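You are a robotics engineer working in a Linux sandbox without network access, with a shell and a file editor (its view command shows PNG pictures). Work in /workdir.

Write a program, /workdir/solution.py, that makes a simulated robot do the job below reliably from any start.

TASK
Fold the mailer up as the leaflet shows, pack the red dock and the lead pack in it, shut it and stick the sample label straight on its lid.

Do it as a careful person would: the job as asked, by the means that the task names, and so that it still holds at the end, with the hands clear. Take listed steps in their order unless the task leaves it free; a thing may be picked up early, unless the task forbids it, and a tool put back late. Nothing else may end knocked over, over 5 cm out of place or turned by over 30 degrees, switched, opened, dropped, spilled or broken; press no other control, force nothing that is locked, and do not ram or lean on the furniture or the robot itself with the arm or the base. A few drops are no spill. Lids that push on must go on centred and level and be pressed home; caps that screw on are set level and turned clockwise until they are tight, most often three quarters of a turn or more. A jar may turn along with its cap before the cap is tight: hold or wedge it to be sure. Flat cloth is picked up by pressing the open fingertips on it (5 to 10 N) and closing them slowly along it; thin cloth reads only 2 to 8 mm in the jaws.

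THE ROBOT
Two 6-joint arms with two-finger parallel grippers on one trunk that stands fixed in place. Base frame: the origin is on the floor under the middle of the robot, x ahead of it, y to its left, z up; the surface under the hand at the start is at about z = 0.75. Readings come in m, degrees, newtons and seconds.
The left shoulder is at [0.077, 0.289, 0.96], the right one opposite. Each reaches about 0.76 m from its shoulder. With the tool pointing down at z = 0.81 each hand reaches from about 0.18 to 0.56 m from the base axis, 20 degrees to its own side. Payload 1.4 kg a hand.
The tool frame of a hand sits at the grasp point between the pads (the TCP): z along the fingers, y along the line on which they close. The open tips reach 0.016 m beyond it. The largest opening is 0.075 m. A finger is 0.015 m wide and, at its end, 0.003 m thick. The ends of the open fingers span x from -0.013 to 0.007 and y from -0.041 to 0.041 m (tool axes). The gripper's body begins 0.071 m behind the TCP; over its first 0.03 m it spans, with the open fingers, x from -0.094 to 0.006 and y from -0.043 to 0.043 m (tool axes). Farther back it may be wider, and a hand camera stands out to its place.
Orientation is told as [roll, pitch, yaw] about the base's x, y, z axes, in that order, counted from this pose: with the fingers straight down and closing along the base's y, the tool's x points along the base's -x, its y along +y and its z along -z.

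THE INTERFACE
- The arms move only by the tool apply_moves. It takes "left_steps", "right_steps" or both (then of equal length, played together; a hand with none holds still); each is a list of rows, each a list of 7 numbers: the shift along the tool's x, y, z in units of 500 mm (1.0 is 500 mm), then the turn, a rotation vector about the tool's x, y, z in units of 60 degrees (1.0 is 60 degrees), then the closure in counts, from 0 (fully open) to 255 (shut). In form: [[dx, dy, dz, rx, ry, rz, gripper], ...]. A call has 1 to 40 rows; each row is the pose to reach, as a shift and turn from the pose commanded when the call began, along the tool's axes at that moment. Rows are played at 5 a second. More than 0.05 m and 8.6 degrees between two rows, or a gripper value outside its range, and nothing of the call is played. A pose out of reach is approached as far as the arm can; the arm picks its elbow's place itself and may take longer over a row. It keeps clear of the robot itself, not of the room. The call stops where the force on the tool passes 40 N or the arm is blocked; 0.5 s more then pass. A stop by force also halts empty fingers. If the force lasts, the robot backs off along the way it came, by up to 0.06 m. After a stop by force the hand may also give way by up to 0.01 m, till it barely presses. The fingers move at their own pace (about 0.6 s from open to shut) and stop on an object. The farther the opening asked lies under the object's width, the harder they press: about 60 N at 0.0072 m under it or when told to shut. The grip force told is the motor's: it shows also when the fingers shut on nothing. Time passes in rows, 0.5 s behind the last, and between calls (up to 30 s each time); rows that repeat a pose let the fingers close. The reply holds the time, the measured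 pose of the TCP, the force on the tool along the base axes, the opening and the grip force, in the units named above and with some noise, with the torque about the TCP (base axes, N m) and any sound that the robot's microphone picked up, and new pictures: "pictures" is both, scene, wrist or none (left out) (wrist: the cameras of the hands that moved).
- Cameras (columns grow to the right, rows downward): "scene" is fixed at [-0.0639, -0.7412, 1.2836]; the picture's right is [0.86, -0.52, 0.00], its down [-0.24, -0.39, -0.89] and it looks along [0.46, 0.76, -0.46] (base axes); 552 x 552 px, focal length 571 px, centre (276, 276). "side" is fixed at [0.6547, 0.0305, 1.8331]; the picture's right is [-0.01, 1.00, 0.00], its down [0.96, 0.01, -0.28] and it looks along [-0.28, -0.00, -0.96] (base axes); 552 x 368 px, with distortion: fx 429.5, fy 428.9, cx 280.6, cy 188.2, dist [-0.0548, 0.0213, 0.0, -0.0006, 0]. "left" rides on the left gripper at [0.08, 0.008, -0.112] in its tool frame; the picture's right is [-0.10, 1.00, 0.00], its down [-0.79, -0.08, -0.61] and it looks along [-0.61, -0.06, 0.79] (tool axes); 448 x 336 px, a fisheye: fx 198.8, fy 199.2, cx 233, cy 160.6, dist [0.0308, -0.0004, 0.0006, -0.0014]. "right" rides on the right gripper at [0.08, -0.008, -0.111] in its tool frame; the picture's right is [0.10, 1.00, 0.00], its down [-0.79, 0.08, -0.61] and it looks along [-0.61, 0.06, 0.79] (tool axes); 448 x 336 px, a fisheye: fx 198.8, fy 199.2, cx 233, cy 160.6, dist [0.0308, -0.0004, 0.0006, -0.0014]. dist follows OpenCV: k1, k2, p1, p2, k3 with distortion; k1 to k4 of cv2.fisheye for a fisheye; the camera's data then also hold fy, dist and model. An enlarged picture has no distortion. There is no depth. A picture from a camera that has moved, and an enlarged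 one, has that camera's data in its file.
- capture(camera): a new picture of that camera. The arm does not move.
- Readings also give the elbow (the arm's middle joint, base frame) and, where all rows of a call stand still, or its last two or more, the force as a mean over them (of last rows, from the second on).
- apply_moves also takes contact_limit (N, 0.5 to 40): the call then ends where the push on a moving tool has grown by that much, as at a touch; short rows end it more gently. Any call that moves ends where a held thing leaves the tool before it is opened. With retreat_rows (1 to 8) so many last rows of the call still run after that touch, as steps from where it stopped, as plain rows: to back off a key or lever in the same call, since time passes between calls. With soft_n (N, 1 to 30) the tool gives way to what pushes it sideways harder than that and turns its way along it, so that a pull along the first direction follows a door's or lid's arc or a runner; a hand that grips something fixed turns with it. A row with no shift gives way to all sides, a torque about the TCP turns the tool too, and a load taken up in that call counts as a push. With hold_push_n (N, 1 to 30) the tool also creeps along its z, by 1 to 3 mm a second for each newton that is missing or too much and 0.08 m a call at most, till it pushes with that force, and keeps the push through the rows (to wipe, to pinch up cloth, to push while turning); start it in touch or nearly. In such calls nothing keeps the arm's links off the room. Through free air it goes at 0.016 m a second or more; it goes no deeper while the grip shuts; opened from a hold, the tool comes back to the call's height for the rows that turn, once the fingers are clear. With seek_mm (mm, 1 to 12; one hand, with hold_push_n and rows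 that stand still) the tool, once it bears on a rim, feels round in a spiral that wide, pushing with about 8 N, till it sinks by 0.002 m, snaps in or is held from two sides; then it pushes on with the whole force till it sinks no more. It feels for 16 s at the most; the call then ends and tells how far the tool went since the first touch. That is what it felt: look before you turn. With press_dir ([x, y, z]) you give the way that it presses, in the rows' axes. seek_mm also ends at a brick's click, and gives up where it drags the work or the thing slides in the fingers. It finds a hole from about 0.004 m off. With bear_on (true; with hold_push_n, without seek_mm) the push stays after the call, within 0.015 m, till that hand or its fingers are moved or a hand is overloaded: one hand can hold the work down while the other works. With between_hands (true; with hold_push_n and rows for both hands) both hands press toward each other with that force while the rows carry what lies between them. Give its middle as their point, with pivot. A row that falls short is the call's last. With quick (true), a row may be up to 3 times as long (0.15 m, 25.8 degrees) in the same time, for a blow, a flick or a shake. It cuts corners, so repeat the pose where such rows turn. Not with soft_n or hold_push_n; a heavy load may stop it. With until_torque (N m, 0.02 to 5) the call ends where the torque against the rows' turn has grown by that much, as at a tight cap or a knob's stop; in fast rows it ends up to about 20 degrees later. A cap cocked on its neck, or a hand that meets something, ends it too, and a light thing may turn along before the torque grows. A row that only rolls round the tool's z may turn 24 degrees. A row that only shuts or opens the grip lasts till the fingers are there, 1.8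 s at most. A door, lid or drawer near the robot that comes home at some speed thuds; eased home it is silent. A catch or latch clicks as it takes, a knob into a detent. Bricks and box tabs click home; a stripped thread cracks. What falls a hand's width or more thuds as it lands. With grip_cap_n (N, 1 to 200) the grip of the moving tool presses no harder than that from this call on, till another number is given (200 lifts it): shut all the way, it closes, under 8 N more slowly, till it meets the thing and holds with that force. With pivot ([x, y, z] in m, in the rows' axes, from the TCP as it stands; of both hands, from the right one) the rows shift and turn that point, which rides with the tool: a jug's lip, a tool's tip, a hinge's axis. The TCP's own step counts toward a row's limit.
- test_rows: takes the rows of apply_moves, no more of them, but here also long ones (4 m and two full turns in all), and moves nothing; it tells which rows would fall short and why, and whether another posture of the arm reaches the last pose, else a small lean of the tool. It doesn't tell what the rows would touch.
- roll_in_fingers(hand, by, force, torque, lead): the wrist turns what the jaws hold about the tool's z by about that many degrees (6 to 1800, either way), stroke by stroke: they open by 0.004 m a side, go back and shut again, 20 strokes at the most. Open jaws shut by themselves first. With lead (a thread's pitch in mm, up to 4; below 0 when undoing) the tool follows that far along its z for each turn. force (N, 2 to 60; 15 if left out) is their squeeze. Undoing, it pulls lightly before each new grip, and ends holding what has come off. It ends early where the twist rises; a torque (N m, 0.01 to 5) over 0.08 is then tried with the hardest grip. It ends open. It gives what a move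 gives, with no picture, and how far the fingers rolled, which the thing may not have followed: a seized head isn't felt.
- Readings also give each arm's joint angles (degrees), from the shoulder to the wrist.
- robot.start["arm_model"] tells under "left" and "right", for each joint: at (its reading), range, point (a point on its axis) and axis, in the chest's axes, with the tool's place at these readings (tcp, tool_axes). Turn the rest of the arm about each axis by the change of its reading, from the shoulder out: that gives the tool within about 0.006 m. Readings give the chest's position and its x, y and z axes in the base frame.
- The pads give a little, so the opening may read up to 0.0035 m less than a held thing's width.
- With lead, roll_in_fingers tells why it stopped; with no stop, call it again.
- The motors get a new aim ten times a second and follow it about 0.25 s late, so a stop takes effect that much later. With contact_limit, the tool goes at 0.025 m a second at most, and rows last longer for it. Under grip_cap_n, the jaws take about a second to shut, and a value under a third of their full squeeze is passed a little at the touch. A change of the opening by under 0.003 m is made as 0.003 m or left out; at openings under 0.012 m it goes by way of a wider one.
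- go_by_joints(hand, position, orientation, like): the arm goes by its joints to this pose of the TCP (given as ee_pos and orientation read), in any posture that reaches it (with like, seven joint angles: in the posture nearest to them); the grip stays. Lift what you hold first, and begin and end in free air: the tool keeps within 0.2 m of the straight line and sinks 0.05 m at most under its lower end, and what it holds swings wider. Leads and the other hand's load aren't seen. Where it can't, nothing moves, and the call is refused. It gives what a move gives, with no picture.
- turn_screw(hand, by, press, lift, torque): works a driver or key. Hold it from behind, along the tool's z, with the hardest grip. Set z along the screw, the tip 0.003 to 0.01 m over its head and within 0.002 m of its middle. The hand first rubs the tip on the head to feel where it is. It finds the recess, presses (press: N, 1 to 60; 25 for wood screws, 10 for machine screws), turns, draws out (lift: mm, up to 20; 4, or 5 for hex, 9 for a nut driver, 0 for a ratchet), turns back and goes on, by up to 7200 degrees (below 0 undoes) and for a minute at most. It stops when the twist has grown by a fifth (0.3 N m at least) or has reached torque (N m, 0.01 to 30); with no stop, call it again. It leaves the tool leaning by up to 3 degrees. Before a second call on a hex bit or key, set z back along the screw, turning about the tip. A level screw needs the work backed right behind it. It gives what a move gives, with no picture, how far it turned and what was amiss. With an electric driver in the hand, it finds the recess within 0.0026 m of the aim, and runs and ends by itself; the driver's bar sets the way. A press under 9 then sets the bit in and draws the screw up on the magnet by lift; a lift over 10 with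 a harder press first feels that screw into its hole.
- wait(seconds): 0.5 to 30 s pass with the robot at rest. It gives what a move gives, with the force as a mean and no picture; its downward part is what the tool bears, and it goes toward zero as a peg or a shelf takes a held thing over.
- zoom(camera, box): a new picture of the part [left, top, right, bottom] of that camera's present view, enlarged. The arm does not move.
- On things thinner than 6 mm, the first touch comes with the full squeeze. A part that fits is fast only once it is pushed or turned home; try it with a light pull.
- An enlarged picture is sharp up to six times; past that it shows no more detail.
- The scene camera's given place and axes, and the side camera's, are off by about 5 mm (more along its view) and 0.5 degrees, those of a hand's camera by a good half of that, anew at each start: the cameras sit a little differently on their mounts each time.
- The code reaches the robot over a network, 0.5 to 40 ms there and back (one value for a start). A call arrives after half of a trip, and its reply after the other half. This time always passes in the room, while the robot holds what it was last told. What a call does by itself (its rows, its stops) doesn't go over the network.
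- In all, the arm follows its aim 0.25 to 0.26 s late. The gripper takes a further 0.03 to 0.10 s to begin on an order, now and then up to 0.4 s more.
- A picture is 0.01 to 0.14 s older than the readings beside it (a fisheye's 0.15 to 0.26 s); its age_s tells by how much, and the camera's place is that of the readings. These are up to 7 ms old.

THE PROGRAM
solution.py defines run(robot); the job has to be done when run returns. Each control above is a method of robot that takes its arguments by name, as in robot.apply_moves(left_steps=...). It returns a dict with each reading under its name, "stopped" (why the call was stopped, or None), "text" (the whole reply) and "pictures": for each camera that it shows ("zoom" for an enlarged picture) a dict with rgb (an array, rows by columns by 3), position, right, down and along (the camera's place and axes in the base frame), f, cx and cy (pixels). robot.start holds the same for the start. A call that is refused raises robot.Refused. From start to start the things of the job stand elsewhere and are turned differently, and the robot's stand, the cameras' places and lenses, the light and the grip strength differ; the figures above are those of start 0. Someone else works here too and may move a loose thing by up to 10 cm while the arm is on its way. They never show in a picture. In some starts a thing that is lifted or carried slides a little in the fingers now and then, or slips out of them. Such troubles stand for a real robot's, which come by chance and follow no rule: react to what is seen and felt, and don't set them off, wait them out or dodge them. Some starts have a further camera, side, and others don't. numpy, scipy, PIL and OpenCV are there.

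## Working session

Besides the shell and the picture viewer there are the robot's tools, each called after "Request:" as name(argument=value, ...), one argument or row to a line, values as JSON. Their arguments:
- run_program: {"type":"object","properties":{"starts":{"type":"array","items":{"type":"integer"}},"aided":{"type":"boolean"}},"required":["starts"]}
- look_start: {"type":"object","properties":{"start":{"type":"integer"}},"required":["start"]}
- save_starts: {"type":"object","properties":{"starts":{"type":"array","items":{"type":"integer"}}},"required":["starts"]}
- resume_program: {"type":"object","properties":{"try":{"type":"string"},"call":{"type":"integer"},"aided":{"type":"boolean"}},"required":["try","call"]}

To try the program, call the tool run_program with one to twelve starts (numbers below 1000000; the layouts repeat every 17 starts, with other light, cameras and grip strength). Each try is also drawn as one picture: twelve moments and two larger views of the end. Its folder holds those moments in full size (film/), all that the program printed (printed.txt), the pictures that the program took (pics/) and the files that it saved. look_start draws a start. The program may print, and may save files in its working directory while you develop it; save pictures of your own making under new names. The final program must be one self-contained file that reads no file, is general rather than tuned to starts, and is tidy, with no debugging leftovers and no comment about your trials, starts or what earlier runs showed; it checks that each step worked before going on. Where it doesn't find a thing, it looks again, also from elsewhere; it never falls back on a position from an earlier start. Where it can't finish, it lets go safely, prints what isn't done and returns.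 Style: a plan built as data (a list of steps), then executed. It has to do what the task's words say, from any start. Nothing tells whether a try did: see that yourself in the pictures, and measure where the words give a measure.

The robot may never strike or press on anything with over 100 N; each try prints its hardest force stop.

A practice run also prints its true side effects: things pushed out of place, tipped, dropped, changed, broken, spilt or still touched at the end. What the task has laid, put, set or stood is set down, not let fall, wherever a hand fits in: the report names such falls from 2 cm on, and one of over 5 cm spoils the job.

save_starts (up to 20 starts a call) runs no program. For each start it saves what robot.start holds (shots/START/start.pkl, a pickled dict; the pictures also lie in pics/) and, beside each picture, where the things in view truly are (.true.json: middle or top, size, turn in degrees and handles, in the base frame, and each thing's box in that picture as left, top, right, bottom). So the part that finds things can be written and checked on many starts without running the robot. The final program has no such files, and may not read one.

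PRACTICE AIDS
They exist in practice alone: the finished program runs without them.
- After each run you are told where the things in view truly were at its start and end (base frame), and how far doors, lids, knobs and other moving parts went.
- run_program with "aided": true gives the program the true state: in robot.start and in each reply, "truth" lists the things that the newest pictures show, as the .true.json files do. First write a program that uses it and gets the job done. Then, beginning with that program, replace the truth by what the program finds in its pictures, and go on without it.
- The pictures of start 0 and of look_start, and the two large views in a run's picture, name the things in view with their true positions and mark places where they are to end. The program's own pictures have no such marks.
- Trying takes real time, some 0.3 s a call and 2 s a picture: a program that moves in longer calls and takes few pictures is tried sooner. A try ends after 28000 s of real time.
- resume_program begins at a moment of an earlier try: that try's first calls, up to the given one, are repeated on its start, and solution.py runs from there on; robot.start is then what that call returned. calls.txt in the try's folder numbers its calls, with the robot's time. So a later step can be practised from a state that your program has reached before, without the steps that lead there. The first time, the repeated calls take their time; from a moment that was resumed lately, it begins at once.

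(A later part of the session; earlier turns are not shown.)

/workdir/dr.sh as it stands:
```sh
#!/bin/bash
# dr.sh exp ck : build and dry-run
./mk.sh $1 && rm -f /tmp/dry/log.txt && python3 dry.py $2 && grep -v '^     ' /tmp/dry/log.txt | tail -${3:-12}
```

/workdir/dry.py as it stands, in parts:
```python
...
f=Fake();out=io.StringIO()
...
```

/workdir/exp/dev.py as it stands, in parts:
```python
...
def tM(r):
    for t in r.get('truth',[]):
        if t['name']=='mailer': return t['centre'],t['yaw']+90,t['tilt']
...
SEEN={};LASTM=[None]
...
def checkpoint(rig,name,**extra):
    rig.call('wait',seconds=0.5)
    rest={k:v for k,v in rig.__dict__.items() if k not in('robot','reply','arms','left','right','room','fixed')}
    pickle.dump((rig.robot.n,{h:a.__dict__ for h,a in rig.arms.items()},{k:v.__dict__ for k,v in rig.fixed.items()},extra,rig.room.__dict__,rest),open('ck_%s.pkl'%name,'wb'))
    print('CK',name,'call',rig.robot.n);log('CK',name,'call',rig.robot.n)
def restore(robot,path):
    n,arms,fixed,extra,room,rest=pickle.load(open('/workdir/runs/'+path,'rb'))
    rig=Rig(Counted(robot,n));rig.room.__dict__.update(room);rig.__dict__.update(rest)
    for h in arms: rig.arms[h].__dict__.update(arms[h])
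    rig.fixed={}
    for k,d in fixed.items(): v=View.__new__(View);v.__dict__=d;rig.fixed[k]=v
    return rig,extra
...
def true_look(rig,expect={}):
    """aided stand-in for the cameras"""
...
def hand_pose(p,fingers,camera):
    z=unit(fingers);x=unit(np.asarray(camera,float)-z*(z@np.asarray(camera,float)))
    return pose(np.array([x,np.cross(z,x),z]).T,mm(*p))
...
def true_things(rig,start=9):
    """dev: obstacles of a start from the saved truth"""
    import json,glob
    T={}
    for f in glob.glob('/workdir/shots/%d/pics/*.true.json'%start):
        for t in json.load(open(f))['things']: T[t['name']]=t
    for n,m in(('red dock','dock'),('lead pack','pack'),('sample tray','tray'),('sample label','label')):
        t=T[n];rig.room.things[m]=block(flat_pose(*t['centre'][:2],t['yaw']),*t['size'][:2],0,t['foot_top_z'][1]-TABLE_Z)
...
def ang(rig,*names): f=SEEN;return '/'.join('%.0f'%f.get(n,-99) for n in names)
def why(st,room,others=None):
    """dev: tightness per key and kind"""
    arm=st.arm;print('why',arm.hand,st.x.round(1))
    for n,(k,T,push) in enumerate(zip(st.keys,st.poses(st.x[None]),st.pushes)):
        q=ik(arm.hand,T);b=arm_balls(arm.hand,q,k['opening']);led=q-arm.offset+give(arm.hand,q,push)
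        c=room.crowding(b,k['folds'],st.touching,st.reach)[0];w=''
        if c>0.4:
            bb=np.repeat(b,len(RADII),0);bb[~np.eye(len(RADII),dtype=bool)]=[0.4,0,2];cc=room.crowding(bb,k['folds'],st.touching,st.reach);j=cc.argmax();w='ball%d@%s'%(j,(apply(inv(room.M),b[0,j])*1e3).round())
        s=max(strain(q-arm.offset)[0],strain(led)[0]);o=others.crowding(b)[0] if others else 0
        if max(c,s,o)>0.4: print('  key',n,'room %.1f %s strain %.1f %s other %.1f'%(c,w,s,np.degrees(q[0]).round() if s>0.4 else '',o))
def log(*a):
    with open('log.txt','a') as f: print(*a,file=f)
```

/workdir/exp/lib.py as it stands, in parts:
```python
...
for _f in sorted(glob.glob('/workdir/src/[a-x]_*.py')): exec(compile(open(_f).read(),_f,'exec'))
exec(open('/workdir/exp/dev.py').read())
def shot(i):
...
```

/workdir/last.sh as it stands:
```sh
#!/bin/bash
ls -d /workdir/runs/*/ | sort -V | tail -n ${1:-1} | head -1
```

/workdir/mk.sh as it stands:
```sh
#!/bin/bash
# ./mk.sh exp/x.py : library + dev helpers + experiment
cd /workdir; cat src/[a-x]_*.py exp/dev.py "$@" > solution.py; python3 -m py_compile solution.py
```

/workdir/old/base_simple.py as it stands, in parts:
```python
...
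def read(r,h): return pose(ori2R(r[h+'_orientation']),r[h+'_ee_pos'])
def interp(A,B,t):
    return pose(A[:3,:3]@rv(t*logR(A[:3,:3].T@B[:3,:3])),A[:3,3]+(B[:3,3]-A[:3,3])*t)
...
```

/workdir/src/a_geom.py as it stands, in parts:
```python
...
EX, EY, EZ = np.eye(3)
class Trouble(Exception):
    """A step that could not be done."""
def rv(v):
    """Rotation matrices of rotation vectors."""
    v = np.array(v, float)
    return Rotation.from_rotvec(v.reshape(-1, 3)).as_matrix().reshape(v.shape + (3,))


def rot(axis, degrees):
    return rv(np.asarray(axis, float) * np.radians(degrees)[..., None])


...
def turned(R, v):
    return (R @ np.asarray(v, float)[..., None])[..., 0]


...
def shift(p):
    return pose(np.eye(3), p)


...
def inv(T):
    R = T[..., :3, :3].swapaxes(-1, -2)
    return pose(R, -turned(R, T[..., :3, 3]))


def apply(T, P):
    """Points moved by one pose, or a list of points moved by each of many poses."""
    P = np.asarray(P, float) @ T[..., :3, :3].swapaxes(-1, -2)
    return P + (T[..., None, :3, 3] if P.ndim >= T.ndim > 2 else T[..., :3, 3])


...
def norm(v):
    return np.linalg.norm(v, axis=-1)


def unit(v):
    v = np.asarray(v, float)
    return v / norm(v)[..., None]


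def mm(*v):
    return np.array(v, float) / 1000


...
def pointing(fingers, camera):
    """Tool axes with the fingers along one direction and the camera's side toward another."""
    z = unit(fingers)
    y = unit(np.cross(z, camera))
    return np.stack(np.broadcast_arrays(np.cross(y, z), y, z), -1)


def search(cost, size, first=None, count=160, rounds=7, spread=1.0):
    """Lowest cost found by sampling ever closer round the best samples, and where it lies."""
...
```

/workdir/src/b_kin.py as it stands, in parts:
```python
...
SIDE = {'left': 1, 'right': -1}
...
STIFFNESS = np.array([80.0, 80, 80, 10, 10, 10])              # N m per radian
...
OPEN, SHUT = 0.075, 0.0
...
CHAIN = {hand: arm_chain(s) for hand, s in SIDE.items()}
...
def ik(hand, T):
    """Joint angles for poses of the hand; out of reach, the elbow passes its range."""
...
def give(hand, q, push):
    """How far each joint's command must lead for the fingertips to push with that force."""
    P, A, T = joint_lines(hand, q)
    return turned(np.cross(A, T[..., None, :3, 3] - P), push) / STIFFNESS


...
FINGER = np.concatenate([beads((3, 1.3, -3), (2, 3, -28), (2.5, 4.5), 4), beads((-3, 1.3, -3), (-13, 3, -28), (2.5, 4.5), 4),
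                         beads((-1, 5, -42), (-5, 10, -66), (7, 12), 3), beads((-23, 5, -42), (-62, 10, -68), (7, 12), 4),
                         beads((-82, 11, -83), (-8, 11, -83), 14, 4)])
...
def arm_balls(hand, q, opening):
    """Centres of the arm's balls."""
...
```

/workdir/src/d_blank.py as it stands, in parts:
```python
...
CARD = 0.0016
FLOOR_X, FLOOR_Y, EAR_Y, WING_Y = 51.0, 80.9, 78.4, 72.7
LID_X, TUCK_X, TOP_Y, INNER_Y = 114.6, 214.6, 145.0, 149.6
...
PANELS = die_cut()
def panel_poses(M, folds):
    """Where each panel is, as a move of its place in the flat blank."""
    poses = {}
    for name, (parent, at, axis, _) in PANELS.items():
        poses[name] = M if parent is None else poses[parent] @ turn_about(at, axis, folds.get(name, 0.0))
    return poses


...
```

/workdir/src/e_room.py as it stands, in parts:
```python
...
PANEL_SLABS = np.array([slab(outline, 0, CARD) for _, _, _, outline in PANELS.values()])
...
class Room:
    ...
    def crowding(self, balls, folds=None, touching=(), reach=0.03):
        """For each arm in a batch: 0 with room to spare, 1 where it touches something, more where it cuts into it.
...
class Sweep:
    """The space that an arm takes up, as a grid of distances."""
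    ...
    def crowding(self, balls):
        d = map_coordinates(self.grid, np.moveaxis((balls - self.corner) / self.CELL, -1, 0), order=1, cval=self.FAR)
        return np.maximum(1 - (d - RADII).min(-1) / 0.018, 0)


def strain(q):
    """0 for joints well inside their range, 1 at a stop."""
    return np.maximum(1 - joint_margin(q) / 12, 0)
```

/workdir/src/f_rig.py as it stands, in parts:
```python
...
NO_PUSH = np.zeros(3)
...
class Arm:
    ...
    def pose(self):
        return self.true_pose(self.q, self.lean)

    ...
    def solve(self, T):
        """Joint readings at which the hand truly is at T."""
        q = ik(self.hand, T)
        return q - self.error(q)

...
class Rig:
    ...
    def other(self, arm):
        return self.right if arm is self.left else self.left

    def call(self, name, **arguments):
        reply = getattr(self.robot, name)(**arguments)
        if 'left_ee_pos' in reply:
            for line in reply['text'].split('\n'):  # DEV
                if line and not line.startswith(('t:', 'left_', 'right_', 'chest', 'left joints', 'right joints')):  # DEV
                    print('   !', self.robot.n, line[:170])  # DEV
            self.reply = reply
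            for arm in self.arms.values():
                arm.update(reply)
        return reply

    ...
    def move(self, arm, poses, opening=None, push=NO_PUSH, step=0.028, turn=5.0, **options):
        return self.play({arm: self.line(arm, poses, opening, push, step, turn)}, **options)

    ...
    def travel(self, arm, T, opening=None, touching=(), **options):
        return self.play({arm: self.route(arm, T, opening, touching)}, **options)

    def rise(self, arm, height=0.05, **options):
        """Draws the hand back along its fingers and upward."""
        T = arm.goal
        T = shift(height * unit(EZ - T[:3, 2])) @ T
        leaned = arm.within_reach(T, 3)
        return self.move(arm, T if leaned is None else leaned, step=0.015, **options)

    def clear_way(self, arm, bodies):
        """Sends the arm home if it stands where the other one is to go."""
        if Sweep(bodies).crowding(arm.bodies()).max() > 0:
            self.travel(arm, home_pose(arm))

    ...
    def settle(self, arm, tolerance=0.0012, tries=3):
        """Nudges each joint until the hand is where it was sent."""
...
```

View /workdir/runs/036_start9/film.png

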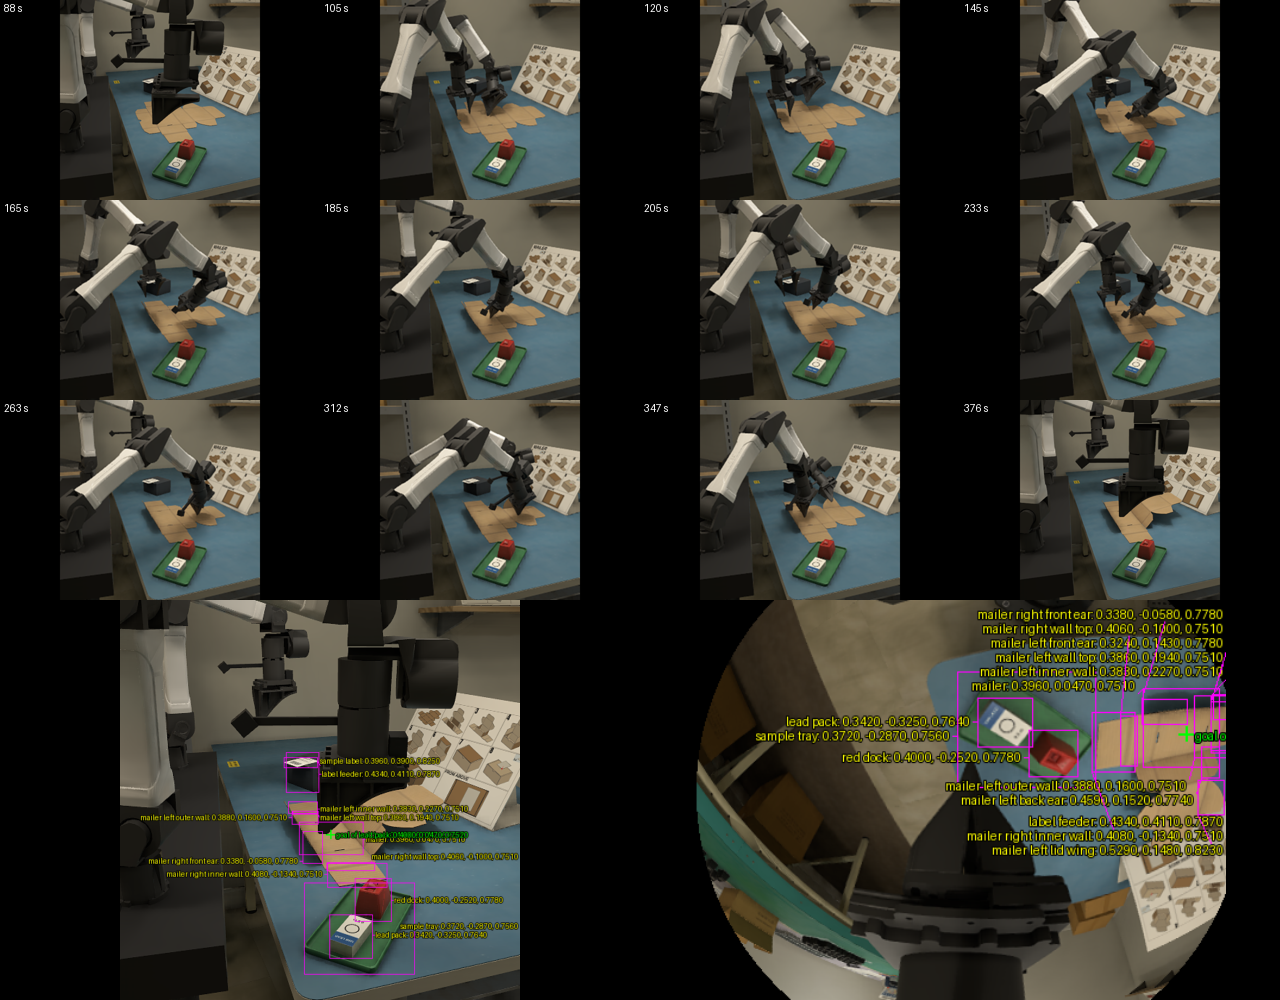

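```bash
cd /workdir && cat > exp/f6.py <<'EOF'
def run(robot):
    rig,X=restore(robot,'036_start9/ck_front.pkl');L,R=rig.left,rig.right;M=rig.room.M
    H=hand_pose((45,-30,1.6),(-0.1,0.9,-1),(-0.5,-1,0));rig.travel(R,M@shift(mm(0,0,30))@H,SHUT);rig.move(R,M@shift(mm(0,0,8))@H);rig.move(R,[M@H,M@H],push=[-1.5*EZ,-18*EZ],step=0.002)
    rig.call('capture',camera='side')
    def P(t,r=50,off=4): 
        c,s=np.cos(np.radians(t)),np.sin(np.radians(t))
        return M@hand_pose((-51-r*c-off*s,45,r*s-off*c),(0.55,-0.35,-1),(-0.2,1,0))
    def nrm(t): return M[:3,:3]@np.array([np.sin(np.radians(t)),0,np.cos(np.radians(t))])
    rig.travel(L,shift(mm(-15,0,60))@P(30),SHUT);rig.move(L,P(30),step=0.01);t0=30
    for peak,dwell in((100,1),(100,20),(120,1),(120,20),(140,1),(140,20),(160,1),(160,20),(175,1),(175,20)):
        ts=np.linspace(t0,peak,6)[1:];rig.move(L,[P(t) for t in ts],push=[3*nrm(t)*(t>80) for t in ts],step=0.008)
        a=SEEN.get('front');f=L.force@nrm(peak);rig.call('wait',seconds=dwell);b=SEEN.get('front')
        ts=np.linspace(peak,45,6)[1:];t0=45;rig.move(L,[P(t) for t in ts],step=0.012);out=[SEEN.get('front')]
        for w in(2,10): rig.call('wait',seconds=w);out.append(SEEN.get('front'))
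        log(peak,dwell,'held',a,b,'f %.1f'%f,'rest',out,tM(rig.reply))
EOF
./dr.sh exp/f6.py 036_start9/ck_front.pkl 1
```

```text
dry ok, t=68 
175 20 held None None f 0.0 rest [None, None, None] None
```

Request:
resume_program(
  try="036_start9",
  call=128,
  aided=true,
)

```text
start 9: the program ran to its end; ended at 562 s after 56 calls; force stops 0; side effects: sample box is still touched; picture: runs/037_start9/film.png
truly, at the start (base frame, m): mailer middle [0.413, 0.03, 0.751], turned -87.0 degrees; red dock middle [0.404, -0.253, 0.779], turned 143.0 degrees; mailer inside top [0.417, 0.03, 0.752], turned -87.0 degrees; lead pack middle [0.344, -0.325, 0.765], turned 137.0 degrees; sample label middle [0.396, 0.39, 0.825], turned -60.0 degrees; mailer right inner wall middle [0.423, -0.15, 0.751], turned to -0.1 degrees (shut 90.0, open 0.0); sample tray middle [0.375, -0.288, 0.757], turned 140.0 degrees; mailer right wall top middle [0.421, -0.117, 0.751], turned to -0.1 degrees (shut 90.0, open 0.0); mailer right front ear middle [0.337, -0.075, 0.751], turned to 0.0 degrees (shut 90.0, open 0.0); mailer right outer wall middle [0.419, -0.083, 0.751], turned to 0.1 degrees (shut 90.0, open 0.0); mailer left front ear middle [0.327, 0.127, 0.751], turned to 0.0 degrees (shut 90.0, open 0.0); mailer front wall middle [0.331, 0.026, 0.751], turned to 0.0 degrees (shut 90.0, open 0.0); mailer right back ear middle [0.5, -0.066, 0.751], turned to -0.0 degrees (shut 90.0, open 0.0); mailer left outer wall middle [0.407, 0.143, 0.751], turned to 0.0 degrees (shut 90.0, open 0.0); mailer left wall top middle [0.406, 0.177, 0.751], turned to -0.0 degrees (shut 90.0, open 0.0); mailer left inner wall middle [0.404, 0.211, 0.751], turned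 to -0.0 degrees (shut 90.0, open 0.0)
truly, at the end (base frame, m): mailer middle [0.397, 0.047, 0.751], turned -86.0 degrees; red dock middle [0.4, -0.252, 0.778], turned 145.0 degrees; mailer inside top [0.401, 0.048, 0.752], turned -86.0 degrees; lead pack middle [0.342, -0.325, 0.764], turned 139.0 degrees; sample label middle [0.396, 0.39, 0.825], turned -60.0 degrees; mailer back wall middle [0.48, 0.053, 0.751], turned to 0.0 degrees (shut 90.0, open 0.0); mailer left front ear middle [0.329, 0.137, 0.783], turned to -47.0 degrees (shut 90.0, open 0.0); mailer right back ear middle [0.484, -0.048, 0.751], turned to 0.0 degrees (shut 90.0, open 0.0); mailer front wall middle [0.351, 0.044, 0.782], turned to 99.1 degrees (shut 90.0, open 0.0); mailer right outer wall middle [0.404, -0.065, 0.751], turned to 0.0 degrees (shut 90.0, open 0.0); mailer right wall top middle [0.406, -0.1, 0.751], turned to -0.0 degrees (shut 90.0, open 0.0); mailer lid middle [0.561, 0.058, 0.751], turned to -0.0 degrees (shut 90.0, open 0.0); mailer left outer wall middle [0.39, 0.16, 0.751], turned to 0.0 degrees (shut 90.0, open 0.0); mailer right front ear middle [0.341, -0.05, 0.783], turned to -47.0 degrees (shut 90.0, open 0.0); mailer right lid wing middle [0.568, -0.038, 0.751], turned to 0.0 degrees (shut 90.0, open 0.0); mailer left back ear middle [0.471, 0.153, 0.751], turned to 0.0 degrees (shut 90.0, open 0.0)
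truly, parts that move: mailer right inner wall turns from 90 (shut) to 0 (open) degrees: -0.1 at the start, -0.1 to -0 on the way, -0 at the end; mailer right wall top turns from 90 (shut) to 0 (open) degrees: -0.1 at the start, -0.1 to -0 on the way, -0 at the end; mailer right front ear turns from 90 (shut) to 0 (open) degrees: 0 at the start, -81.6 to 0.1 on the way, -47 at the end; mailer right outer wall turns from 90 (shut) to 0 (open) degrees: 0.1 at the start, 0 to 0.1 on the way, 0 at the end; mailer left front ear turns from 90 (shut) to 0 (open) degrees: 0 at the start, -81.6 to 0.1 on the way, -47 at the end; mailer front wall turns from 90 (shut) to 0 (open) degrees: 0 at the start, 0 to 165 on the way, 99.1 at the end; mailer right back ear turns from 90 (shut) to 0 (open) degrees: -0 at the start, -0 to -0 on the way, 0 at the end; mailer left outer wall turns from 90 (shut) to 0 (open) degrees: 0 at the start, 0 to 0 on the way, 0 at the end
```

```bash
cd /workdir; cat $(./last.sh)/log.txt
```

```text
100 1 held 106.2 106.4 f -3.8 rest [62.9, 62.9, 62.9] ([0.396, 0.047, 0.751], 4.0, 0)
100 20 held 104.5 105.1 f -3.4 rest [62.9, 62.9, 62.9] ([0.396, 0.047, 0.751], 4.0, 0)
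120 1 held 122.5 122.6 f -4.1 rest [68.1, 68.1, 68.1] ([0.396, 0.047, 0.751], 4.0, 0)
120 20 held 123.0 123.1 f -4.2 rest [72.6, 72.6, 72.6] ([0.396, 0.047, 0.751], 4.0, 0)
140 1 held 139.9 140.9 f -4.8 rest [79.4, 79.4, 79.4] ([0.396, 0.047, 0.751], 4.0, 0)
140 20 held 140.2 140.8 f -5.0 rest [83.9, 83.9, 83.9] ([0.396, 0.047, 0.751], 4.0, 0)
160 1 held 151.2 157.6 f -13.3 rest [89.4, 89.4, 89.4] ([0.396, 0.047, 0.751], 4.0, 0)
160 20 held 154.6 158.8 f -10.1 rest [95.2, 95.2, 95.1] ([0.396, 0.047, 0.751], 4.0, 0)
175 1 held 164.0 164.7 f -15.6 rest [97.2, 97.2, 97.2] ([0.396, 0.047, 0.751], 4.0, 0)
175 20 held 164.1 165.0 f -15.9 rest [99.1, 99.1, 99.1] ([0.397, 0.047, 0.751], 4.0, 0)
```

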